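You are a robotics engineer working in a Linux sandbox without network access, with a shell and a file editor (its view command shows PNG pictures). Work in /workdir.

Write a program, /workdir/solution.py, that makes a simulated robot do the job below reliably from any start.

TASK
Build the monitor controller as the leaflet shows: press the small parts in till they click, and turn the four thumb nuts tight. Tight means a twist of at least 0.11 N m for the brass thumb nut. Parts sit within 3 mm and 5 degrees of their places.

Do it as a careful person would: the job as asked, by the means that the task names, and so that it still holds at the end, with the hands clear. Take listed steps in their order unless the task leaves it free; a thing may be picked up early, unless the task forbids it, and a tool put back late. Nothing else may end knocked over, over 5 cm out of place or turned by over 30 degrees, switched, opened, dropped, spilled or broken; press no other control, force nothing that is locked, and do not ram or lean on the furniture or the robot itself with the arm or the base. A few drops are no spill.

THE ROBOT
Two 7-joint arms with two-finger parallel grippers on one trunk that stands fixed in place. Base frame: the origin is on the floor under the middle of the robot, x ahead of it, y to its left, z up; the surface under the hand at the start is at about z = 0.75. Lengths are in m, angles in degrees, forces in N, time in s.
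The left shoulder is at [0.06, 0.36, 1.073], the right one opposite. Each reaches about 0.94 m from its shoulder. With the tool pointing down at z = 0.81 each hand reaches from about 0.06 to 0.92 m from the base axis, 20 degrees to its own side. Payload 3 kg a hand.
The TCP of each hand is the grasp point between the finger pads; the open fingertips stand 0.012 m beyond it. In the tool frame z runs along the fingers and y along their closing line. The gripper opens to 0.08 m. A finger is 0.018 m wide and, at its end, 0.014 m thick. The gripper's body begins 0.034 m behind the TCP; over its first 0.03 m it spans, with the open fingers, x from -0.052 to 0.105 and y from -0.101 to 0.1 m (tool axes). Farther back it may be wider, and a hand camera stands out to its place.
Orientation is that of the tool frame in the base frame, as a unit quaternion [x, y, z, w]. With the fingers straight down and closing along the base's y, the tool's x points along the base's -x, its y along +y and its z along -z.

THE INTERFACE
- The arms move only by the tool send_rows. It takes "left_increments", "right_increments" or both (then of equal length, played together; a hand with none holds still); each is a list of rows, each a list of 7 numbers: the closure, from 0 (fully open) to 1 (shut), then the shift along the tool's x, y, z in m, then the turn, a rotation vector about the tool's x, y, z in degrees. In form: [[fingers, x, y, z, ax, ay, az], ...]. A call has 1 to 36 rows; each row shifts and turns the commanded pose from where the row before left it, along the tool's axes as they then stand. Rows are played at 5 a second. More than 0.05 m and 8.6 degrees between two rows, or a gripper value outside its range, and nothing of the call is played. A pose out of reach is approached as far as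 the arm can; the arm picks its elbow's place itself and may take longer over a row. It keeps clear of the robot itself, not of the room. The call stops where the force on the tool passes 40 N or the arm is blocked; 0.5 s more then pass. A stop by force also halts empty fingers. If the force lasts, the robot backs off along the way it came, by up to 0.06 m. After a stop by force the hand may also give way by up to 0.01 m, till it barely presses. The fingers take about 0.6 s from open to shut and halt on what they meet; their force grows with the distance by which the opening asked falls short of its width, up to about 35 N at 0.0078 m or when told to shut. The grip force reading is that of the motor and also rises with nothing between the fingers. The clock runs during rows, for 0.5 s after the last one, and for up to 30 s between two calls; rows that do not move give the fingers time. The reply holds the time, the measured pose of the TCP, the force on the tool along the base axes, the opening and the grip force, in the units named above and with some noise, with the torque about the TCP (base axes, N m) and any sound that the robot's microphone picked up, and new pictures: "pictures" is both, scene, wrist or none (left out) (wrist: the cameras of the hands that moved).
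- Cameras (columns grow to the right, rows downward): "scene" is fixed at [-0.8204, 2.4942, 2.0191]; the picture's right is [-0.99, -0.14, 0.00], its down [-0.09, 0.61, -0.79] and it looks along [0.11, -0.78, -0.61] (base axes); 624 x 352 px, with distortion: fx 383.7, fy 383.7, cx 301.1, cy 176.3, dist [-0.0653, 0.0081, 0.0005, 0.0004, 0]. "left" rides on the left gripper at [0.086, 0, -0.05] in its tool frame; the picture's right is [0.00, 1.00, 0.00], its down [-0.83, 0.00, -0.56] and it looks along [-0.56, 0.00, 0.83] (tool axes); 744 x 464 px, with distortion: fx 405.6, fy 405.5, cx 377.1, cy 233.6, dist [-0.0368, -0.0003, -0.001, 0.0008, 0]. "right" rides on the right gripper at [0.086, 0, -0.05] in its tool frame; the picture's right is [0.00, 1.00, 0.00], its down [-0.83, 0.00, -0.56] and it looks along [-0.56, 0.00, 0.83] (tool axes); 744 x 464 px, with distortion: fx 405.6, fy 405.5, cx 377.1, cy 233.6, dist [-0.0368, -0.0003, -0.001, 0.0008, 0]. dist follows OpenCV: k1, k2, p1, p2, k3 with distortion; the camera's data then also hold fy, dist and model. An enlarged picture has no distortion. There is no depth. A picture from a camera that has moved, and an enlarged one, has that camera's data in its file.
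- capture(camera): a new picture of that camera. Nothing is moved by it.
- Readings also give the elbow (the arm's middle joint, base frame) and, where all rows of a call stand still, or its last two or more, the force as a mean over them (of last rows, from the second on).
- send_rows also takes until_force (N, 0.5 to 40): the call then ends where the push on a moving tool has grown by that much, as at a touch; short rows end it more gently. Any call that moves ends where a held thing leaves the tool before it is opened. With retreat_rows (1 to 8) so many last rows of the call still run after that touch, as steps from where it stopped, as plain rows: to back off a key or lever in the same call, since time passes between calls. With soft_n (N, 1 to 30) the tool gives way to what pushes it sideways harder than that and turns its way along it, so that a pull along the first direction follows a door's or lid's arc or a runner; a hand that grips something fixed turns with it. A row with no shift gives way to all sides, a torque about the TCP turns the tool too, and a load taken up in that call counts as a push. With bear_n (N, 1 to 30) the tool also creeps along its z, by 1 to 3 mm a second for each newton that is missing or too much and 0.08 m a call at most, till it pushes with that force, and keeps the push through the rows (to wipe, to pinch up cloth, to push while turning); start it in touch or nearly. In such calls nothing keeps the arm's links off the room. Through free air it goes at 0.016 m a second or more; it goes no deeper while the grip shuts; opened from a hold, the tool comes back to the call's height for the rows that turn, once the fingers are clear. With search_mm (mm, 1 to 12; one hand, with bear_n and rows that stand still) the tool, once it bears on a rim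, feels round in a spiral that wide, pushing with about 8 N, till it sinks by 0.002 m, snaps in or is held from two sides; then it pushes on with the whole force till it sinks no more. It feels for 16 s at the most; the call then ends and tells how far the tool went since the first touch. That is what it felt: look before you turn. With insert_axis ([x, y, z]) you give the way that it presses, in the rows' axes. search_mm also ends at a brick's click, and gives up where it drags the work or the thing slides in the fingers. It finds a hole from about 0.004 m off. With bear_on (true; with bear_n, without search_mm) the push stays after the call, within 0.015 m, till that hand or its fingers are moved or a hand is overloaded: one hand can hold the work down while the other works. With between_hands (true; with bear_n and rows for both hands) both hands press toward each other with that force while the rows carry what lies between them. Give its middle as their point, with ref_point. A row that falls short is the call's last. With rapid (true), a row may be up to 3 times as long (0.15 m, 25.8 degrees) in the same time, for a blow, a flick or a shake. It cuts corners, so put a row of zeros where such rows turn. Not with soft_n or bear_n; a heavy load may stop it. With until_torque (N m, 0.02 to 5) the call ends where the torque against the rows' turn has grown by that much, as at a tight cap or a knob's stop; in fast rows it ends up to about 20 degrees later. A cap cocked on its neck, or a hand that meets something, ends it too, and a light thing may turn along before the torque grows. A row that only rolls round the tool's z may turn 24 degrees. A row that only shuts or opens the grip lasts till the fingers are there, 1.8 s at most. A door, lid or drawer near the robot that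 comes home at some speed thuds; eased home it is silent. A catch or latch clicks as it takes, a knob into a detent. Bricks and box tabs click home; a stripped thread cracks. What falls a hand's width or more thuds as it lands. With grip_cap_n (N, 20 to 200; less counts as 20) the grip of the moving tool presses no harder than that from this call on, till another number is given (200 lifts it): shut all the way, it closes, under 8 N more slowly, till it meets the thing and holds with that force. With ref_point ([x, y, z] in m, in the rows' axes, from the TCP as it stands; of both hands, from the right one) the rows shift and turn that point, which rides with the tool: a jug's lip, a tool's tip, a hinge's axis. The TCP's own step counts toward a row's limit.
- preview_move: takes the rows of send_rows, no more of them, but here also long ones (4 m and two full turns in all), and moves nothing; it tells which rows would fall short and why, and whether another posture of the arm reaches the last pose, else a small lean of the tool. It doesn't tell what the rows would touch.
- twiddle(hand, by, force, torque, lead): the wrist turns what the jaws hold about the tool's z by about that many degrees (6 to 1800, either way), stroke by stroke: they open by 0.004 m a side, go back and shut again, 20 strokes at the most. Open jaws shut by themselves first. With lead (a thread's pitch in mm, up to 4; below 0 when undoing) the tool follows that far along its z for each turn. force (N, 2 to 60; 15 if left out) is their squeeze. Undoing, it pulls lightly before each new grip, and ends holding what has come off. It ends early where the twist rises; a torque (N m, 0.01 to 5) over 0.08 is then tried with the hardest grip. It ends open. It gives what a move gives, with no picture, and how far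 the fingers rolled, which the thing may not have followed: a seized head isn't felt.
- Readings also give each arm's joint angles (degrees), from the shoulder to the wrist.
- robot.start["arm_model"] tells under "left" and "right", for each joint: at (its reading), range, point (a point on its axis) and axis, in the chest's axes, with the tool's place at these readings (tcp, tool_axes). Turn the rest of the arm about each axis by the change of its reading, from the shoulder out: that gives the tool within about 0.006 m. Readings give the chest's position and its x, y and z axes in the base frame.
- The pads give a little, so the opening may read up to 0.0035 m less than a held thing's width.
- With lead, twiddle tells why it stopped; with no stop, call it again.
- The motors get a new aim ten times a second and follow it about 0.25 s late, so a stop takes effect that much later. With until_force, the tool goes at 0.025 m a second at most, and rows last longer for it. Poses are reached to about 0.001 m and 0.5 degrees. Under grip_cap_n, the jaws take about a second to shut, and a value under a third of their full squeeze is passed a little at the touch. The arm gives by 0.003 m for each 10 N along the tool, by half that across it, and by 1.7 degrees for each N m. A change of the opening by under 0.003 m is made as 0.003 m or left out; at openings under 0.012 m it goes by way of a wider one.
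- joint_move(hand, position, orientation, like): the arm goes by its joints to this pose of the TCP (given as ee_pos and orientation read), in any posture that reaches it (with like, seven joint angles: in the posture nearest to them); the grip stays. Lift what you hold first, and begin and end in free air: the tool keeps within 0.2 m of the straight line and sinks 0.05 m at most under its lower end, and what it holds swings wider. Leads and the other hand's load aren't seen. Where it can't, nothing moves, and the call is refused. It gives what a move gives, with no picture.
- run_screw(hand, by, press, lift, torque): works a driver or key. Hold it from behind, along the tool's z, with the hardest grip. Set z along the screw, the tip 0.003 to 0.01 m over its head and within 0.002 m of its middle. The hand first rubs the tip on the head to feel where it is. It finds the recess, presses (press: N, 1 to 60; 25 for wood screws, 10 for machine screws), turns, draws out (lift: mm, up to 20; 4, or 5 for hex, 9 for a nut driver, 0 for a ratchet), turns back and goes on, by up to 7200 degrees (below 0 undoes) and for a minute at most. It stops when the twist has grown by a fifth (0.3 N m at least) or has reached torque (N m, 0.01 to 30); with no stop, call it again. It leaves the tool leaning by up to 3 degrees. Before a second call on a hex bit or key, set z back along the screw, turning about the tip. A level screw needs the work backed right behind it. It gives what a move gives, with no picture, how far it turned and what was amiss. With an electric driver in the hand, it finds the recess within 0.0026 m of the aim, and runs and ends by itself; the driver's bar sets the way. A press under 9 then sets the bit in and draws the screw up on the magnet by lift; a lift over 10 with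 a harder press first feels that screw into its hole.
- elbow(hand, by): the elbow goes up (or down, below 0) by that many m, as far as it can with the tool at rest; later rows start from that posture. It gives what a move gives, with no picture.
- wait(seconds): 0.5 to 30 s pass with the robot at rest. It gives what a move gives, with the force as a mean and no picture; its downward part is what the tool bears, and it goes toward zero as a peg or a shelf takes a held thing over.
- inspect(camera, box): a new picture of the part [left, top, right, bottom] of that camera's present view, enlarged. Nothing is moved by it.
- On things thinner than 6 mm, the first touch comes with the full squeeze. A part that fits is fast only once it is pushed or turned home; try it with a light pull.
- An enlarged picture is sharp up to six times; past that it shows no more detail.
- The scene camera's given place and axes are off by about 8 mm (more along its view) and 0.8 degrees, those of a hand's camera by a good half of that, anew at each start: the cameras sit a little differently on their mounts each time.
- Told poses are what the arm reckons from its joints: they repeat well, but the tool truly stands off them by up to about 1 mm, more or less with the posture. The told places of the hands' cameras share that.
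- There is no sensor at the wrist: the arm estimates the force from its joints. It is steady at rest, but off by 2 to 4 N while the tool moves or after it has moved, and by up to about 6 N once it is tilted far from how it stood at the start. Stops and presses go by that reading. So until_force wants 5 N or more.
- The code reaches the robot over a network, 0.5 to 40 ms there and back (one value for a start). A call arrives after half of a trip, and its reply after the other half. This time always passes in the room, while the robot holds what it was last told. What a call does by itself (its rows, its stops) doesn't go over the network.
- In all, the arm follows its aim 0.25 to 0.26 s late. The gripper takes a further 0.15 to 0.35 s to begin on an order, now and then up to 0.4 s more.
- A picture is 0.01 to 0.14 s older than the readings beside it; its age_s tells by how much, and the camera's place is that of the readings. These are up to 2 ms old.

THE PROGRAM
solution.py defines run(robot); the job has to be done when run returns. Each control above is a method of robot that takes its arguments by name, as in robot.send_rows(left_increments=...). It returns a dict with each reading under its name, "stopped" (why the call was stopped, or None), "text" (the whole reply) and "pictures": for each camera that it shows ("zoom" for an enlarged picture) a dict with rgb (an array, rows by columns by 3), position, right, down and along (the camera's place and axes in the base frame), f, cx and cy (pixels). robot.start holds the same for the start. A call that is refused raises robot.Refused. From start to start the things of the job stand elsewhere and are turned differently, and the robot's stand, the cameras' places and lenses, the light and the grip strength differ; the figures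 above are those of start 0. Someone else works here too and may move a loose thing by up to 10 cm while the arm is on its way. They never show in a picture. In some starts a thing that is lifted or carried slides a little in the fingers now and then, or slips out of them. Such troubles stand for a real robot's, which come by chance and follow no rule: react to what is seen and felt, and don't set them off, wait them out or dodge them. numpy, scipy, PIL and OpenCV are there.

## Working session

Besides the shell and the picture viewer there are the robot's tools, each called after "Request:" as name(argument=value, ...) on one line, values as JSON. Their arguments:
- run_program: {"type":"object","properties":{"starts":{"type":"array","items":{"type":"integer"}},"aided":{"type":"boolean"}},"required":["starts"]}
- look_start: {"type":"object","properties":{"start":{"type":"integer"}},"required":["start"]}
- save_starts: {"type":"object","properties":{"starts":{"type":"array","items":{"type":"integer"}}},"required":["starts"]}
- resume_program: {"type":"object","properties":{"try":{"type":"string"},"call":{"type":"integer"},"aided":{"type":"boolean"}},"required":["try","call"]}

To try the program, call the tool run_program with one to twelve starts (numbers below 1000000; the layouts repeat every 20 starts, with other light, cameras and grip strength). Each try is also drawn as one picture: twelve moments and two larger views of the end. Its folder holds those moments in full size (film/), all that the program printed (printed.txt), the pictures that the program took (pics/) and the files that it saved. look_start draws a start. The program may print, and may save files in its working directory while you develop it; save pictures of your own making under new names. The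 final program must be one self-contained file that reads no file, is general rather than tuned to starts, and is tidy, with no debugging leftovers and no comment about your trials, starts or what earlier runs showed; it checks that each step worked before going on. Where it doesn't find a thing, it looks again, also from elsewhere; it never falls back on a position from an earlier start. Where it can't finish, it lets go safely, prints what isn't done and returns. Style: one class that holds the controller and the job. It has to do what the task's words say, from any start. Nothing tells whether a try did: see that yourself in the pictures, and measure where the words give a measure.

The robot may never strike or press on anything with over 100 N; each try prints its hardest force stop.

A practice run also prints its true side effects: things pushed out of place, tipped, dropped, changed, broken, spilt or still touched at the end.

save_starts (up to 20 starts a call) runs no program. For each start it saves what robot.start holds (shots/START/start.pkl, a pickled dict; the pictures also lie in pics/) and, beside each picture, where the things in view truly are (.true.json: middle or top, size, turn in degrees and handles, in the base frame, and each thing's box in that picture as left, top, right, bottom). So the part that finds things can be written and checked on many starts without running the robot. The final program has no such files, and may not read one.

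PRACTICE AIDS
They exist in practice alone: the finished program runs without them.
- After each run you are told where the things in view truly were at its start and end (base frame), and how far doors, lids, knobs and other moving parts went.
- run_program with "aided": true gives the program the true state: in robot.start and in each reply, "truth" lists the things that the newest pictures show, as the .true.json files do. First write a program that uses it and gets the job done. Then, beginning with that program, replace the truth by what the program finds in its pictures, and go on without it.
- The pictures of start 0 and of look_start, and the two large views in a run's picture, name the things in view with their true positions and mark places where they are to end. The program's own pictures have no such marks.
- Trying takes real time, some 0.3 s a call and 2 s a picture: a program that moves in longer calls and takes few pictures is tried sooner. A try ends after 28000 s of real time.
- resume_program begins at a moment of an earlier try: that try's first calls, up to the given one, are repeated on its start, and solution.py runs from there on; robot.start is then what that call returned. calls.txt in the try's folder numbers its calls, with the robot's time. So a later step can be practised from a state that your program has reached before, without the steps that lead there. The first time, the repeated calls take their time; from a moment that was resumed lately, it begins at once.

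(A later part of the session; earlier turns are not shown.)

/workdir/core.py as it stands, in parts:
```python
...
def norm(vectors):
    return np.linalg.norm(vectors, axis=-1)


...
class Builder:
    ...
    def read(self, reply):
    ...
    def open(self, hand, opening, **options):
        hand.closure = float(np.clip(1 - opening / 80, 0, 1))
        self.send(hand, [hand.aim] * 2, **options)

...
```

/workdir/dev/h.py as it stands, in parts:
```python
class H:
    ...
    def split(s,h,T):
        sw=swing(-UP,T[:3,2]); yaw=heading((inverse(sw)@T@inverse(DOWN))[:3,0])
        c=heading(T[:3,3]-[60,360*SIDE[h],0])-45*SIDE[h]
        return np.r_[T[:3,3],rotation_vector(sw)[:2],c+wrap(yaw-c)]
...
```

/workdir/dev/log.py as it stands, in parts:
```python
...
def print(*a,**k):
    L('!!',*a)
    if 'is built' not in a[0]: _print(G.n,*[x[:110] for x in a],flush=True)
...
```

```bash
cd /workdir && awk '$1>=1420 && $1<=1640' runs/062_start101/log.txt | cut -c1-170; echo; for s in 101 107 112 114 117; do echo == $s; grep -E "DROP nut|study nut|take nut (l|r)|set down|hand_over nut" runs/062_start$s/log.txt | awk '$1>1100' | cut -c1-100 | grep -v "study nut.* t[01]\.[0-9])" ; done | head -90
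```

```text
1420 take nut 0.72 (656.7,-241.9,757.0 y-67.3 t0.7) moved [0.0, 0.4, 0.1] [0.0, -0.0, -0.0] truth[-0.6, -0.1, 0.3] y78.0 t0
1423   held 17.3 of 18.5 miss [0.3, 0.0, -0.5]
1425 sight_load nut 0.65 (657.0,-242.2,782.6 y82.7 t0.3) moved [-0.4, -0.1, -0.5] [0.0, 0.1, 0.0] truth[0.0, -0.8, -0.3] y78.0 t0
1425 insert right width 17.3
1426 DROP nut (655.9,-241.7,832.0 y82.7 t0.2)
1428 !! Trouble with the nut: dev drop
1458 stock 26 s (672.9,6.9,757.0 y21.6 t0.0) nut[656,-242,763]0.78 nut[557,-26,763]0.56 nut[479,-20,759]0.52
1458 ===== nut 13 sim 2385.3 real 3280
1464 study nut 0.75 (656.0,-242.0,757.1 y16.5 t0.8) moved [-0.1, -0.0, 0.1] [0.3, -0.5, -0.1] truth[0.1, 0.0, 0.1] y78.0 t0
1464 take nut right (656,-242,774 y106 lean1) cost 3.0 touch 24 room 6.6
1471 take nut 0.04 (656.0,-242.1,756.9 y-59.5 t0.8) moved [0.0, -0.1, -0.0] [0.0, 0.0, -0.0] truth[19.1, 96.1, 0.4] y-103.0 t180
1471 !! Trouble with the nut: the nut has moved
1500 stock 25 s (672.7,6.7,757.0 y21.5 t0.0) nut[557,-26,763]0.73 nut[675,-146,763]0.62 nut[479,-19,759]0.59
1500 ===== nut 13 sim 2460.9 real 3361
1507 study nut 0.71 (556.9,-25.7,757.3 y14.1 t1.0) moved [-0.0, -0.0, 0.0] [-0.1, 0.0, -0.2] truth[0.0, -0.2, -0.0] y131.0 t0
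1507 take nut right (557,-26,774 y34 lean1) cost 2.9 touch 24 room 6.5
1511 take nut 0.71 (557.4,-25.7,757.0 y49.4 t1.0) moved [0.4, -0.0, 0.1] [0.0, -0.0, -0.0] truth[-0.4, -0.2, 0.3] y131.0 t0
1514   held 17.3 of 18.5 miss [-0.1, 0.0, -0.3]
1516 sight_load nut 0.66 (557.4,-25.8,781.7 y34.6 t0.8) moved [0.2, -0.1, -0.1] [-0.0, 0.5, 0.0] truth[-0.4, -0.2, 0.5] y131.0 t0
1516 insert right width 17.3
1520 DROP nut (541.8,14.6,845.3 y81.7 t0.2)
1521 heard thud
1522 !! Trouble with the nut: dev drop
1552 stock 26 s (672.5,6.3,757.0 y21.5 t0.0) nut[675,-146,763]0.59 nut[542,14,763]0.56 nut[479,-19,759]0.54
1552 ===== nut 13 sim 2541.4 real 3437
1560 study nut 0.58 (674.9,-145.2,768.9 y2.0 t179.5) moved [-0.1, -0.1, 0.4] [0.1, -0.4, 0.1] truth[0.0, -0.8, -0.1] y-103.0 t180
1560 take nut right (677,-150,777 y-65 lean60) cost 6.9 touch 18 room 2.2
1567 take nut 0.54 (674.6,-145.1,768.4 y114.7 t179.6) moved [-0.3, 0.1, -0.0] [0.0, 0.0, 0.0] truth[0.3, -0.9, 0.4] y-103.0 t180
1569 feel take touch left [2.0, -2.5, 1.8] F [2.4, -1.1, 0.5] 
1569 !! Trouble with the nut: the fingers meet something on their way to the nut
1598 stock 36 s (672.5,6.5,757.0 y21.6 t0.0) nut[479,-19,759]0.50 nut[541,14,763]0.48 nut[675,-145,763]0.44
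1598 ===== nut 13 sim 2629.9 real 3530
1606 study nut 0.64 (484.2,-19.6,758.4 y-89.6 t90.0) moved [-0.0, -0.0, 0.0] [0.0, -0.1, -0.0] truth[-0.4, -0.3, -0.4] y91.0 t90
1606 take nut right (489,-20,769 y-180 lean0) cost 8.3 touch 19 room 1.8
1616 take nut 0.55 (484.9,-19.3,759.2 y-89.6 t90.1) moved [0.7, 0.3, -0.1] [-0.0, -0.0, 0.1] truth[-1.1, -0.7, -1.2] y91.0 t90
1619   held 7.7 of 9.0 miss [0.1, 0.0, 0.9]
1621 sight_load nut 0.42 (486.0,-19.0,782.4 y-179.9 t88.8) moved [0.3, 0.0, 0.2] [-0.0, -1.1, 0.0] truth[-1.2, -0.0, -0.5] y93.0 t90
1629 sight_load nut 0.42 (518.7,-59.5,886.5 y113.8 t32.7) moved [0.0, -0.0, -0.0] [0.0, -0.8, -0.1] truth[-0.0, 0.6, 0.7] y-43.0 t33
1637 hand_over nut 0.58 (519.2,-59.3,887.0 y114.1 t33.3) moved [0.5, 0.2, 0.6] [-0.6, 0.0, 0.2] truth[-0.5, 0.4, 0.1] y-43.0 t33

== 101
1223 take nut right (657,-242,774 y56 lean1) cost 2.9 touch 24 room 6.6
1233 DROP nut (656.8,-242.2,832.9 y55.9 t0.8)
1272 take nut right (578,-144,774 y67 lean1) cost 2.9 touch 24 room 3.5
1284 DROP nut (557.3,-25.1,846.1 y81.2 t0.1)
1325 take nut right (657,-242,774 y34 lean0) cost 2.9 touch 24 room 6.9
1335 DROP nut (656.8,-242.1,832.4 y34.3 t0.3)
1371 take nut right (510,-185,774 y67 lean1) cost 2.9 touch 24 room 6.6
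1416 take nut right (656,-242,774 y83 lean1) cost 2.9 touch 24 room 6.6
1426 DROP nut (655.9,-241.7,832.0 y82.7 t0.2)
1464 take nut right (656,-242,774 y106 lean1) cost 3.0 touch 24 room 6.6
1507 take nut right (557,-26,774 y34 lean1) cost 2.9 touch 24 room 6.5
1520 DROP nut (541.8,14.6,845.3 y81.7 t0.2)
1560 study nut 0.58 (674.9,-145.2,768.9 y2.0 t179.5) moved [-0.1, -0.1, 0.4] [0.1, -0.4, 0.1] truth[
1560 take nut right (677,-150,777 y-65 lean60) cost 6.9 touch 18 room 2.2
1606 study nut 0.64 (484.2,-19.6,758.4 y-89.6 t90.0) moved [-0.0, -0.0, 0.0] [0.0, -0.1, -0.0] truth
1606 take nut right (489,-20,769 y-180 lean0) cost 8.3 touch 19 room 1.8
1637 hand_over nut 0.58 (519.2,-59.3,887.0 y114.1 t33.3) moved [0.5, 0.2, 0.6] [-0.6, 0.0, 0.2] trut
== 107
1308 take nut right (690,-266,774 y49 lean1) cost 2.9 touch 24 room 6.7
1354 take nut right (643,-195,774 y59 lean1) cost 2.9 touch 24 room 5.1
1364 DROP nut (642.6,-195.0,831.6 y58.7 t0.4)
1400 take nut right (535,-199,774 y68 lean1) cost 2.9 touch 24 room 3.1
1411 DROP nut (517.8,-48.2,839.2 y80.3 t0.1)
1448 take nut right (643,-195,774 y25 lean0) cost 3.0 touch 24 room 6.8
1464 DROP nut (567.3,71.9,830.8 y91.1 t0.3)
1504 take nut left (569,73,826 y-70 lean0) cost 1.4 touch 24 room 6.5
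1535 take nut right (755,-153,774 y45 lean1) cost 3.0 touch 24 room 6.6
1550 DROP nut (611.0,74.3,832.4 y60.9 t0.4)
1591 take nut left (611,75,826 y-44 lean1) cost 1.5 touch 24 room 6.5
== 112
1130 set down (529,5,803 y0 lean15)
1575 take nut right (586,-150,774 y63 lean0) cost 3.2 touch 24 room 4.8
1587 DROP nut (593.7,101.6,846.3 y73.6 t0.2)
1625 take nut right (654,-183,774 y59 lean1) cost 3.2 touch 24 room 6.7
1635 DROP nut (654.0,-181.8,833.0 y58.9 t0.4)
1674 take nut left (594,102,774 y-32 lean1) cost 3.0 touch 24 room 2.9
1685 DROP nut (593.5,100.6,832.2 y-31.2 t1.1)
1723 take nut right (657,-132,774 y115 lean1) cost 3.3 touch 24 room 3.7
1773 take nut right (654,-182,774 y81 lean1) cost 4.3 touch 24 room 6.8
1785 DROP nut (581.0,127.5,846.3 y88.4 t0.3)
1828 take nut left (594,101,774 y161 lean1) cost 4.2 touch 24 room 2.5
1842 DROP nut (620.4,119.2,835.1 y-157.9 t0.4)
1884 take nut right (774,3,772 y54 lean15) cost 2.3 touch 34 room 2.6
1907 set down (522,-10,799 y105 lean15)
1920 take nut left (518,6,774 y-87 lean1) cost 2.9 touch 24 room 6.6
== 114
1125 take nut right (449,-187,774 y82 lean1) cost 4.5 touch 24 room 0.9
1135 DROP nut (449.2,-186.7,831.5 y82.5 t0.5)
1175 take nut right (486,-33,774 y75 lean1) cost 2.9 touch 24 room 3.3
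1186 DROP nut (485.9,-31.7,830.8 y74.7 t0.6)
1226 take nut right (687,-119,774 y41 lean1) cost 2.9 touch 24 room 6.5
1236 DROP nut (687.2,-119.4,831.4 y41.5 t1.1)
1276 take nut right (449,-187,774 y83 lean1) cost 6.1 touch 24 room 0.8
1321 take nut left (486,-32,774 y-110 lean1) cost 2.9 touch 24 room 6.7
1336 DROP nut (485.8,-32.5,832.1 y-109.8 t0.6)
1376 take nut right (687,-120,774 y19 lean1) cost 3.0 touch 24 room 6.3
1389 DROP nut (614.5,5.4,844.4 y78.9 t0.3)
1432 take nut left (616,5,822 y-73 lean1) cost 2.9 touch 24 room 5.3
== 117
1241 take nut right (608,-246,774 y55 lean1) cost 3.3 touch 24 room 6.9
1251 DROP nut (608.1,-247.1,832.8 y55.5 t0.1)
1289 take nut right (563,-216,774 y60 lean1) cost 3.3 touch 24 room 3.4
1299 DROP nut (562.1,-215.3,830.9 y60.5 t1.0)
1335 take nut right (608,-247,774 y84 lean1) cost 3.3 touch 24 room 6.8
1345 DROP nut (607.8,-246.3,831.6 y84.4 t0.8)
1382 take nut right (608,-247,774 y33 lean1) cost 3.3 touch 24 room 6.5
1430 take nut right (689,-187,774 y61 lean1) cost 4.3 touch 24 room 3.3
1445 DROP nut (712.1,75.8,831.6 y76.5 t0.1)
1487 study nut 0.64 (711.3,77.6,808.8 y1.0 t2.2) moved [0.0, -0.0, -0.0] [-0.0, 0.1, 0.3] truth[0.5,
1487 take nut left (712,77,826 y-62 lean2) cost 1.5 touch 24 room 5.4
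```

```bash
cd /workdir && cat > tmp/drops.py <<'E'
import glob,re,sys,numpy as np
out=[]
for f in sorted(glob.glob(f'/workdir/runs/{sys.argv[1]}_*/log.txt')):
    L=open(f).read().split('\n'); mat=None
    for i,l in enumerate(L):
        m=re.match(r' *\d+ mat \((.*?),(.*?),',l)
        if m: mat=np.array([float(m[1]),float(m[2])])
        m=re.match(r' *(\d+) DROP (.*) \((.*?),(.*?),(.*?) y',l)
        if m:
            p=np.array([float(m[k]) for k in (3,4,5)]); name=m[2].replace(' ','')
            st=next((x for x in L[i:] if ' stock ' in x),'')
            c=[np.array(eval(a)) for a in re.findall(name+r'(\[.*?\])',st)]
            prev=[x for x in L[:i] if ' stock ' in x][-1]; old=[np.array(eval(a)) for a in re.findall(name+r'(\[.*?\])',prev)]
            if len(old)>1: c=[q for q in c if min(np.linalg.norm(q-o) for o in old)>4] or c
            d=min((np.linalg.norm((q-p)[:2]) for q in c),default=999)
            out.append((name,p[2]-757,d,p[0]-mat[0]))
for n in sorted({o[0] for o in out}): print(n,[(round(o[1]),round(o[2])) for o in sorted(out,key=lambda o:o[1]) if o[0]==n])
E
python3 tmp/drops.py 062; ls runs/062_start110 | grep -E "o12[2-6]"
```

```text
bluemodule [(78, 10), (78, 10), (79, 10), (95, 58), (106, 54), (108, 9), (109, 9), (130, 60), (141, 47), (144, 81)]
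board [(76, 1), (76, 1), (78, 0), (82, 1), (86, 2), (92, 1)]
cover [(76, 3), (76, 1), (86, 0)]
fuse [(77, 9), (95, 22), (96, 9), (97, 21), (102, 12), (112, 30), (130, 10), (130, 84), (144, 999)]
heatsink [(75, 55), (75, 1), (75, 1), (75, 0), (75, 1), (75, 1), (75, 0), (75, 2), (86, 9)]
jumper [(80, 11), (80, 11), (80, 10), (81, 12), (106, 42), (114, 39), (130, 64), (131, 91)]
nut [(74, 3), (74, 0), (74, 30), (74, 1), (74, 1), (75, 2), (75, 2), (75, 1), (75, 0), (75, 1), (75, 1), (75, 1), (75, 1), (76, 1), (76, 1), (76, 0), (78, 28), (82, 1), (87, 1), (88, 1), (89, 1), (89, 0), (89, 0)]
redmodule [(78, 10), (78, 10), (78, 11), (79, 6), (80, 13), (103, 52), (103, 51), (110, 18), (130, 26), (140, 999)]
spacer [(74, 0), (74, 209), (74, 0), (74, 0), (74, 295), (75, 0), (76, 179), (76, 1), (81, 1), (82, 0), (89, 13), (89, 19), (89, 0), (90, 24)]
o1226_stock0.jpg
o1226_stock4.jpg
o1235_study_cover.jpg
o1261_stock0.jpg
o1261_stock4.jpg
```

```bash
cd /workdir; wc -l src/*.py
```

```text
   82 src/00_head.py
  114 src/10_shapes.py
   92 src/15_parts.py
  124 src/20_vision.py
  252 src/25_search.py
  201 src/30_hand.py
  791 src/40_builder.py
 1656 total
```

```bash
cd /workdir; cat src/40_builder.py | head -420
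```

```text
class Builder:
    """Drives the two arms, keeps track of where everything is, and builds the controller."""

    def __init__(self, robot):
        self.robot = robot
        self.hands = [Record(side=side, sign=sign, load=None, closure=0.0, lens=robot.start["pictures"][side])
                      for side, sign in (("left", 1), ("right", -1))]
        self.read(robot.start)
        for hand, other in zip(self.hands, self.hands[::-1]):
            eye = shift(*1000 * np.array(hand.lens["position"]))
            axes = np.transpose([hand.lens[axis] for axis in ("right", "down", "along")])
            eye[:3, :3] = Rotation.from_matrix(axes).as_matrix()
            hand.other, hand.aim, hand.mount = other, hand.tool, inverse(hand.tool) @ eye
        self.base = Record(name="base", form=FORMS["base"], pose=None, seat=np.eye(4))
        self.built, self.loose, self.fixtures = [self.base], [], []
        self.mat = self.leaflet = None
        self.last_goal = self.hands[0], self.hands[0].aim
        self.phantoms, self.setbacks = [], []
        self.surveys, self.failures, self.clicked = 0, 0, False

    # Motion

    def read(self, reply):
        for hand in self.hands:
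            hand.tool = shift(*1000 * np.array(reply[hand.side + "_ee_pos"]))
            hand.tool[:3, :3] = Rotation.from_quat(reply[hand.side + "_orientation"]).as_matrix()
            hand.width = 1000 * reply[hand.side + "_width"]
            hand.elbow = 1000 * np.array(reply[hand.side + "_elbow"])
            hand.joints = reply[hand.side + "_joint angles"]
            hand.force = norm(reply[hand.side + "_contact_force"])
            if hand.load:
                hand.load.pose = hand.tool @ hand.hold
        if any(sound in str(reply.get("heard")) for sound in ("snap", "click")):
            self.clicked = True
        return reply

    def send(self, hand, poses, **options):
        """Plays poses as rows and keeps track of the commanded pose. Tells whether a touch ended them."""
        steps = [inverse(before) @ after for before, after in zip([hand.aim, *poses], poses)]
        rows = [[hand.closure, *(step[:3, 3] / 1000).tolist(), *rotation_vector(step).tolist()] for step in steps]
        stopped = self.read(self.robot.send_rows(**{hand.side + "_increments": rows}, **options))["stopped"]
        if not stopped:
            hand.aim = poses[-1]
        elif "on the row's line" in stopped:
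            start, along = hand.aim[:3, 3], unit(poses[-1][:3, 3] - hand.aim[:3, 3])
            hand.aim = placed(poses[-1], start + along * ((hand.tool[:3, 3] - start) @ along))
        else:
            hand.aim = hand.tool
        if stopped and not ("until_force" in options and "force" in stopped):
            raise RuntimeError(stopped)
        return bool(stopped)

    def move(self, hand, goal, stride=32, high=False, exact=True):
        """Moves through free air; if high, then above all parts and with the elbow kept in."""
        for _ in range(3):
            poses = [self.lifted(hand, pose) if high else pose for pose in path(hand, goal, stride)]
            for chunk in np.array_split(poses, len(poses) // (6 if high else 30) + 1):
                self.send(hand, [*chunk, chunk[-1]])
                error = inverse(hand.tool) @ hand.aim
                if high and splayed(hand.sign, hand.tool, hand.elbow):
                    self.read(self.robot.elbow(hand=hand.side, by=0.3))
                if norm(error[:3, 3]) > 2 or norm(rotation_vector(error)) > 1.2:
                    hand.aim, stride = hand.tool, min(stride, 16)
                    break
            else:
                return
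        if exact:
            raise RuntimeError(f"the {hand.side} hand doesn't get to where it should")

    def feel(self, hand, goal, force=8, stride=4):
        """Moves the measured pose to a goal, or till it touches. Tells whether it did touch."""
        goal = goal @ inverse(hand.tool) @ hand.aim
        poses = path(hand, goal, max(stride, norm(goal[:3, 3] - hand.aim[:3, 3]) / 30))
        return self.send(hand, poses + poses[-1:], until_force=force)

    def push(self, hand, force, travel, sway=0):
        """Pushes down from a touch, swaying at first, till it clicks, has gone so far or bears so hard.

        The arm gives outward under load, so it aims a little inward.
        """
        start, lowest = hand.aim, hand.tool[2, 3] - travel
        way = 0.2 * unit((shoulder(hand.sign) - hand.tool[:3, 3]) * [1, 1, 0]) - UP
        for depths in np.arange(2, 56).reshape(-1, 6) / 2:
            radii = sway * np.clip(2 - abs(depths - 6) / 2.5, 0, 1)
            poses = [shift(*depth * way) @ start @ shift(radius * np.cos(2 * depth), 0.6 * radius * np.sin(2 * depth))
                     for depth, radius in zip(depths, radii)]
            stopped = self.send(hand, poses + poses[-1:], until_force=max(force - hand.force, 5))
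            if stopped or self.clicked or hand.tool[2, 3] < lowest or hand.force > force - 3:
                break
        self.send(hand, [placed(start, hand.tool[:3, 3] + 1.2 * UP * self.clicked)] * 2)

    def lifted(self, hand, pose):
        """A pose moved, where need be, up above the studs and away from the leaflet."""
        points = apply(pose, hand_form(round(hand.width)).corners)
        if hand.load:
            points = np.vstack([points, apply(pose @ hand.hold, hand.load.form.corners)])
        rise = max(MAT + 75 - points[:, 2].min(), 0)
        if self.leaflet is None:
            return shift(z=rise) @ pose
        facing = self.leaflet[:3, 0]
        depth = ((points + rise * UP - self.leaflet[:3, 3]) @ facing).max() + 15
        return shift(-max(depth, 0) / facing[0], 0, rise) @ pose

    def travel(self, hand, goal, opening=None, alone=True):
        """Goes up, across and down; the other hand gets out of the way first."""
        if alone:
            self.park(hand.other)
        if norm((self.lifted(hand, hand.aim) - hand.aim)[:3, 3]) > 2:
            self.move(hand, self.lifted(hand, hand.aim), 20)
        self.last_goal = hand, goal
        self.move(hand, goal, high=True, exact=False)
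        if abs(hand.joints[0]) > 90:
            self.unwind(hand)
        if abs(hand.aim - self.lifted(hand, goal)).max() > 0.01:
            self.move(hand, goal, high=True)
        if opening and abs(hand.width - opening) > 1:
            self.open(hand, opening)
        if norm((hand.aim - goal)[:3, 3]) > 0.1:
            self.move(hand, goal, 12)

    def unwind(self, hand):
        """Undoes a half turn of the shoulder, at the one place where the hand hardly moves for it."""
        home = parking(hand.sign)
        self.move(hand, home, high=True, exact=False)
        self.read(self.robot.joint_move(
            hand=hand.side, position=(home[:3, 3] / 1000).tolist(),
            orientation=Rotation.from_matrix(home[:3, :3]).as_quat().tolist(), like=[0, 0, 0, 125, 0, 55, 0]))
        hand.aim = hand.tool

    def park(self, hand):
        if norm((hand.aim - parking(hand.sign))[:3, 3]) > 10:
            self.travel(hand, parking(hand.sign), alone=False)

    def open(self, hand, opening, **options):
        hand.closure = float(np.clip(1 - opening / 80, 0, 1))
        self.send(hand, [hand.aim] * 2, **options)

    def shut(self, hand, name, grasp):
        self.open(hand, 0, grip_cap_n=HOLDS[name].squeeze)
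        if not -3.6 < hand.width - grasp.width < 1.5:
            raise RuntimeError(f"the fingers shut to {hand.width:.1f} mm on the {name}")

    def release(self, hand, opening):
        self.loose.append(hand.load)
        hand.load = None
        self.open(hand, opening)

    # Looking

    def picture(self, hand, point=None, radius=0):
        """A view through a hand's camera, enlarged round a point if one is given."""
        size = np.array(hand.lens["rgb"].shape[1::-1])
        middle = half = size / 2
        if point is not None:
            x, y, z = apply(inverse(hand.tool @ hand.mount), point) * [hand.lens["f"], hand.lens["f"], 1]
            half = half * np.clip(hand.lens["f"] * radius / z / half[1], 0.17, 1)
            middle = np.clip([x / z + hand.lens["cx"], y / z + hand.lens["cy"]], half, size - half)
        box = np.r_[middle - half, middle + half].round().astype(int).tolist()
        picture = self.robot.inspect(camera=hand.side, box=box)["pictures"]["zoom"]
        if self.mat is None:
            colours = picture["rgb"][::4, ::4].reshape(-1, 3).astype(float)
            bluish = np.vstack([colours[colours[:, 2] > 1.5 * colours[:, 0] + 5], MAT_COLOUR])
            hand.gain = MAT_COLOUR / np.maximum(np.median(bluish, axis=0), 10)
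        view = make_view(picture, hand.tool, hand.mount, hand.gain, finger_form(round(hand.width)))
        view.carried = [(hand.load.form, hand.load.pose)] if hand.load else []
        return view

    def close_up(self, hand, thing):
        return self.picture(hand, apply(thing.pose, thing.form.middle), norm(thing.form.size) / 2 + 10)

    def obstacles(self, but=None):
        return self.fixtures + [(thing.form, thing.pose) for thing in self.built + self.loose if thing is not but]

    def screen(self, views, thing):
        """Notes in each view what hides some of a thing."""
        points = apply(thing.pose, thing.form.frame[::3])
        for view in views:
            others = self.obstacles(thing) + [other for other in view.carried if other[0] is not thing.form]
            view.screens = [other for other in others if hides(*other, view.eye[:3, 3], points).any()]
        return views

    def ground(self, point):
        return MAT if (abs(apply(inverse(self.mat), point)[:2]) < MAT_FORM.size[:2] / 2).all() else TABLE

    def overlook(self, hand, x, y, z):
        """A wide view from a camera position, or from as near to it as the arm reaches."""
        tool = turn(y=12) @ DOWN
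        tool = placed(tool, [x, y, z] - (tool @ hand.mount)[:3, 3])
        while posture(hand.sign, tool)[0] > 680:
            tool = shift(*10 * unit(shoulder(hand.sign) - tool[:3, 3]) * [1, 1, 0]) @ tool
        self.travel(hand, tool, opening=80)
        return self.picture(hand)

    def orient(self):
        """Finds the mat, then learns from it where the cameras sit."""
        views = []
        for x, y in ((335, 200), (480, 330), (400, 60)):
            views += [self.overlook(hand, x, hand.sign * y, MAT + 410) for hand in self.hands]
            self.mat = find_mat(views)
            if self.mat is not None:
                break
        else:
            raise RuntimeError("the mat isn't to be seen")
        self.leaflet = self.mat @ LEAFLET_ON_MAT
        views = self.survey()
        for hand, own in zip(self.hands, (views[:4], views[4:])):
            hand.mount, self.mat = calibrate(own, hand.mount, self.mat)
            for view in own:
                view.eye = view.tool @ hand.mount
        self.mat = shift(*self.mat[:2, 3], MAT) @ turn(z=heading(self.mat[:3, 0]))
        self.leaflet = fit(views, LEAFLET_FORM, self.mat @ LEAFLET_ON_MAT, [5, 15, 0.3, 0.1, 0.5, 2], reach=16)
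        self.fixtures = [(MAT_FORM, shift(z=-1.5) @ self.mat), (LEAFLET_FORM, self.leaflet),
                         *[(form, self.mat) for form in MAT_FITTINGS]]
        self.take_stock(views)

    def survey(self):
        """Four wide views by each hand, from other places each time."""
        stray = np.random.default_rng(self.surveys).uniform(-1, 1, 3) * [40, 50, 20] * (self.surveys > 0)
        self.surveys += 1
        spots = {1: [(-210, 330, 330), (-60, 330, 300), (-60, 110, 300), (-210, 110, 330)],
                 -1: [(-210, -230, 330), (-60, -230, 300), (-60, -20, 300), (-210, -20, 330)]}
        middle = self.mat[:3, 3] + stray
        return [self.overlook(hand, *(middle + spot)) for hand in self.hands for spot in spots[hand.sign]]

    def take_stock(self, views):
        """Finds the work and all loose parts in the views of a survey."""
        host = self.landmark()
        wanted = [stage.name for stage in STAGES[len(self.built) - 1:]]
        margin = 40 * min(self.failures // 2, 3)
        seen = sightings(views, {host.name, *wanted}, self.mat[:3, 3] + [BENCH_EDGE - 8, -420 - margin, -1],
                         self.mat[:3, 3] + [192 + margin, 450 + margin, 37 + 20 * (len(self.built) > 1)])
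        known = self.loose + [host] * (host.pose is not None)
        score, _, pose = best_of([(0, None, None), *self.candidates(views, host.name, seen, known, 1)])
        if score < 0.3:
            raise RuntimeError(f"the {host.name} isn't to be seen")
        if host is self.base and host.pose is not None and pose[:3, 0] @ host.pose[:3, 0] < 0:
            pose = pose @ turn(z=180)
        self.place_work(pose @ inverse(host.seat))
        self.loose = []
        for names in (set(wanted) & set(LARGE), set(wanted) - set(LARGE)):
            found = [one for name in sorted(names)
                     for one in self.candidates(views, name, seen, known, wanted.count(name))]
            for score, name, pose in sorted(found, key=lambda one: -one[0]):
                missing = wanted.count(name) > sum(thing.name == name for thing in self.loose)
                if score > 0.3 and missing and self.vacant(name, pose):
                    self.loose.append(Record(name=name, form=FORMS[name], pose=pose, score=score))

    def vacant(self, name, pose):
        """Whether a part could lie somewhere, for all else that is known."""
        points, stage = apply(pose, FORMS[name].skin.point), self.stage()
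        rivals = self.loose + [thing for thing in self.built if thing.name == name]
        if any(norm(apply(thing.pose, thing.form.middle) - points.mean(0)) < 8 for thing in rivals):
            return False
        if name == stage.name and self.at_seat(pose, stage):
            return True
        others = [(BASE_FOOT, self.base.pose), *[other for other in self.obstacles() if other[0] is not MAT_FORM]]
        inside = np.any([distance(*other, points) < -1 for other in others], axis=0)
        inside |= points[:, 2] < self.ground(points.mean(0)) - 8
        return inside.mean() < 0.1 and apply(inverse(self.mat), points.mean(0))[0] > BENCH_EDGE

    def candidates(self, views, name, seen, known, count):
        """Ratings and poses for a kind of part, till so many are beyond doubt.

        It is sought where it was known to be, and then where its paint was seen.
        """
        form, found, sure = FORMS[name], [], []
        is_host = name == self.landmark().name
        guesses = [thing.pose for thing in known if thing.name == name]
        points = [apply(pose, form.middle) for pose in guesses]
        on_bench = seen[name][apply(inverse(self.mat), seen[name][:, :3])[:, 0] > BENCH_EDGE + 3, :3]
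        points += list(on_bench[:{"spacer": 40, "nut": 12}.get(name, 6) + 3 * self.failures])
        for point, guess in zip_longest(points, guesses):
            near = best_views(views, point)
            if len(sure) >= count or not near or any(norm(point - other) < 12 for other in sure):
                continue
            score, pose = (0, None) if guess is None else polish(near, name, guess, [1, 1, 1, 2, 2, 2], restarts=0)
            if score > 0.3:
                score += 0.06
            elif name not in LARGE:
                score, pose = search(near, name, point, 4, self.ground(point))
            else:
                heights = [self.host(name).seat[2, 3]] if is_host else [4] if guess is None else [4, 25, 48]
                score, pose = best_of([search(near, name, np.r_[point[:2], MAT + height + 7], 45, MAT + height)
                                       for height in heights])
            middle = apply(pose, form.middle)
            in_vain = sum(name == other and norm(middle - there) < 25 for other, there in self.phantoms)
            score *= 0.8 ** (in_vain + max(distance(MAT_FORM, self.mat, [middle])[0] - 70, 0) / 100)
            if name in ("base", "cover") and self.ground(middle) != MAT or not (is_host or self.vacant(name, pose)):
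                continue
            found.append((score, name, pose))
            if score > 0.56 and all(norm(middle - other) > 10 for other in sure):
                sure.append(middle)
        return found

    def host(self, name):
        """The built part of this name, or else the base."""
        return next((thing for thing in self.built if thing.name == name), self.base)

    def landmark(self):
        """The part by which the work is found from afar: the board for as long as it lies open."""
        return self.base if self.stage().name == "nut" else self.host("board")

    def stage(self):
        return STAGES[len(self.built) - 1]

    def at_seat(self, pose, stage):
        """Whether a part is about upright and at least partly in its seat."""
        twins = inverse(self.base.pose @ stage.seat) @ pose @ np.array(TWINS[stage.name])
        highest = stage.depth - 0.6 if stage.depth < 8 else 2.5
        return any(norm(twin[:2, 3]) < 3 and -3 < twin[2, 3] < highest and twin.trace() > 3.8 for twin in twins)

    def on_work(self, thing):
        return (abs(apply(inverse(self.base.pose) @ thing.pose, thing.form.middle)) < BASE_FOOT.size / 2)[:2].all()

    def place_work(self, base_pose):
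        """Notes where the work is; its base stands level on the mat."""
        for thing in self.built:
            thing.pose = shift(*base_pose[:2, 3], MAT) @ turn(z=heading(base_pose[:3, 0])) @ thing.seat

    def plan_views(self, thing):
        """The hands and tool poses for two clear views of a thing from different sides."""
        middle, points = apply(thing.pose, thing.form.middle), apply(thing.pose, thing.form.skin.point[::8])
        blockers, options = [other for other in self.obstacles(thing) if other[0] is not FORMS["cover"]], []
        nearest = 240 if thing.name in LARGE else 190
        for hand, yaw, lean, farther in product(self.hands, range(-180, 180, 30), (-28, -15, 0, 12), (0, 80)):
            tool = turn(z=yaw) @ turn(y=lean) @ DOWN
            eye = tool @ hand.mount
            tool = self.lifted(hand, placed(tool, middle - eye[:3, 2] * (nearest + farther) - eye[:3, 3]))
            eye = tool @ hand.mount
            ray = middle - eye[:3, 3]
            cost = strain(hand.sign, tool) + self.setback(hand, tool) + between(ray, eye[:3, 2]) / 10
            if cost < 9:
                hidden = np.any([hides(*other, eye[:3, 3], points) for other in blockers], axis=0).mean()
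                cost += 4 * hidden + abs(yaw) / 120 + farther / 80 + (lean < -20)
                options.append(Record(cost=cost, hand=hand, tool=tool, ray=ray))
        options.sort(key=lambda option: option.cost)
        pairs = [(a, b) for a, b in combinations(options[:40], 2) if between(a.ray, b.ray) > 27]
        if not pairs:
            raise RuntimeError(f"the {thing.name} is out of reach")
        return min(pairs, key=lambda pair: pair[0].cost + pair[1].cost + 2 * (pair[0].hand is not pair[1].hand))

    def views_of(self, thing):
        views = []
        for option in self.plan_views(thing):
            self.travel(option.hand, option.tool, opening=80)
            views.append(self.close_up(option.hand, thing))
        return self.screen(views, thing)

    def study(self, thing):
        """Measures the pose of a loose part from close by. Tells which hand looked."""
        name, views = thing.name, self.views_of(thing)
        middle = apply(thing.pose, thing.form.middle)
        ground, top = self.ground(middle), apply(thing.pose, thing.form.corners)[:, 2].max()
        found = [polish(views, name, thing.pose, [3, 3, 2, 5, 5, 8], restarts=0)]
        if name not in LARGE:
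            found.append(search(views, name, np.r_[middle[:2], top - 2], 4, ground))
        score, pose = polish(views, name, best_of(found)[1], [0.8, 0.8, 0.8, *[90 / norm(thing.form.size)] * 3])
        if score < (0.3 if name == "cover" else 0.36):
            raise RuntimeError(f"the {name} isn't where it was seen")
        if name in ROUND:
            pose = pose @ turn(z=heading(pose[2, :2]) - 90)
        lowest = min(apply(pose, thing.form.frame), key=lambda point: point[2])
        afloat = lowest[2] - ground
        thing.pose = shift(z=-afloat) @ pose if afloat < 1.8 and self.ground(lowest) == ground else pose
        return self.last_goal[0]

    def sight_work(self, views, name, reach=4):
        """Brings the pose of the work up to date by its base or its board."""
        host = self.host(name)
        spread = [reach, reach, 0.05, 0.03, 0.03, reach]
        good = 0.28 if self.stage().name in ("cover", "nut") else 0.45
        score, pose = polish(self.screen(views, host), host.name, host.pose, spread, restarts=0)
        if score < good:
            score, pose = polish(views, host.name, host.pose, np.multiply(spread, [3, 3, 1, 1, 1, 2]))
        if score < good * 2 / 3:
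            raise RuntimeError(f"the {host.name} has moved")
        self.place_work(pose @ inverse(host.seat))

    def sight_load(self, hand, sink=0.5):
        """Measures how a part sits in the fingers, where it may have sunk by so much. Gives the view."""
        load = hand.load
        if hand.width < hand.held_width - 2.5:
            raise RuntimeError(f"the {load.name} has slipped from the fingers")
        views = self.screen([self.close_up(hand, load)], load)
        spread = [1, 0.3, sink, 0.5, 0.7, 0.5] if load.name in LARGE else [0.7, 0.3, sink, 0.7, 2, 0.7]
        score, pose = polish(views, load.name, load.pose, spread, hand.tool, restarts=4)
        if score < max(0.35, hand.fit - 0.1) or norm((pose - load.pose)[:3] @ [*load.form.middle, 1]) > 1.3:
            slid = polish(views, load.name, load.pose, [0.2, 0.3, 6 * sink, 0.5, 1, 0.5], hand.tool, restarts=8)
            askew = polish(views, load.name, load.pose, [3, 0.5, 6 * sink, 1, 8, 1], hand.tool, restarts=24)
            score, pose = best_of([(score, pose), (slid[0] + 0.02, slid[1]), (askew[0] - 0.03, askew[1])])
        load.pose, hand.hold, hand.fit = pose, inverse(hand.tool) @ pose, score
        if score < 0.18:
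            raise RuntimeError(f"the {load.name} doesn't sit well in the fingers")
        return views[0]

    # Planning

    def setback(self, hand, tool):
        """A cost for poses near those at which something went wrong."""
        return sum(1.5 for failed, there in self.setbacks if failed is hand and norm((tool - there)[:3, 3]) < 60
                   and norm((tool - there)[:3, :3].ravel()) < 0.5)

    def room(self, tool, grasp, obstacles):
        """The least room that the hand has on its way into a grasp."""
        least = 8
        for opening, back in ((grasp.opening, 0), (round(grasp.width), 0), (grasp.opening, 12), (grasp.opening, 28)):
            form, pose = hand_form(opening), tool @ shift(z=-back)
            least = min(least, apply(pose, form.corners)[:, 2].min() - TABLE + 1.5)
            for other in obstacles:
                if least > 0.3 and norm(apply(other[1], other[0].middle) - tool[:3, 3]) < norm(other[0].size) / 2 + 150:
                    least = min(least, gap(form, pose, *other))
        return least

    def easiest(self, options, obstacles, onward=None):
        """The best of some (hand, grasp, tool poses) by strain, room and the cost of going on from it."""
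        ranked = [(cost + grasp.cost, hand, grasp, tool) for hand, grasp, tools in options
                  for cost, tool in zip(strain(hand.sign, tools), tools) if cost < np.inf]
        best, onward_costs = Record(cost=np.inf), {}
        for cost, hand, grasp, tool in sorted(ranked, key=lambda one: one[0]):
            key = hand.side, id(grasp)
```

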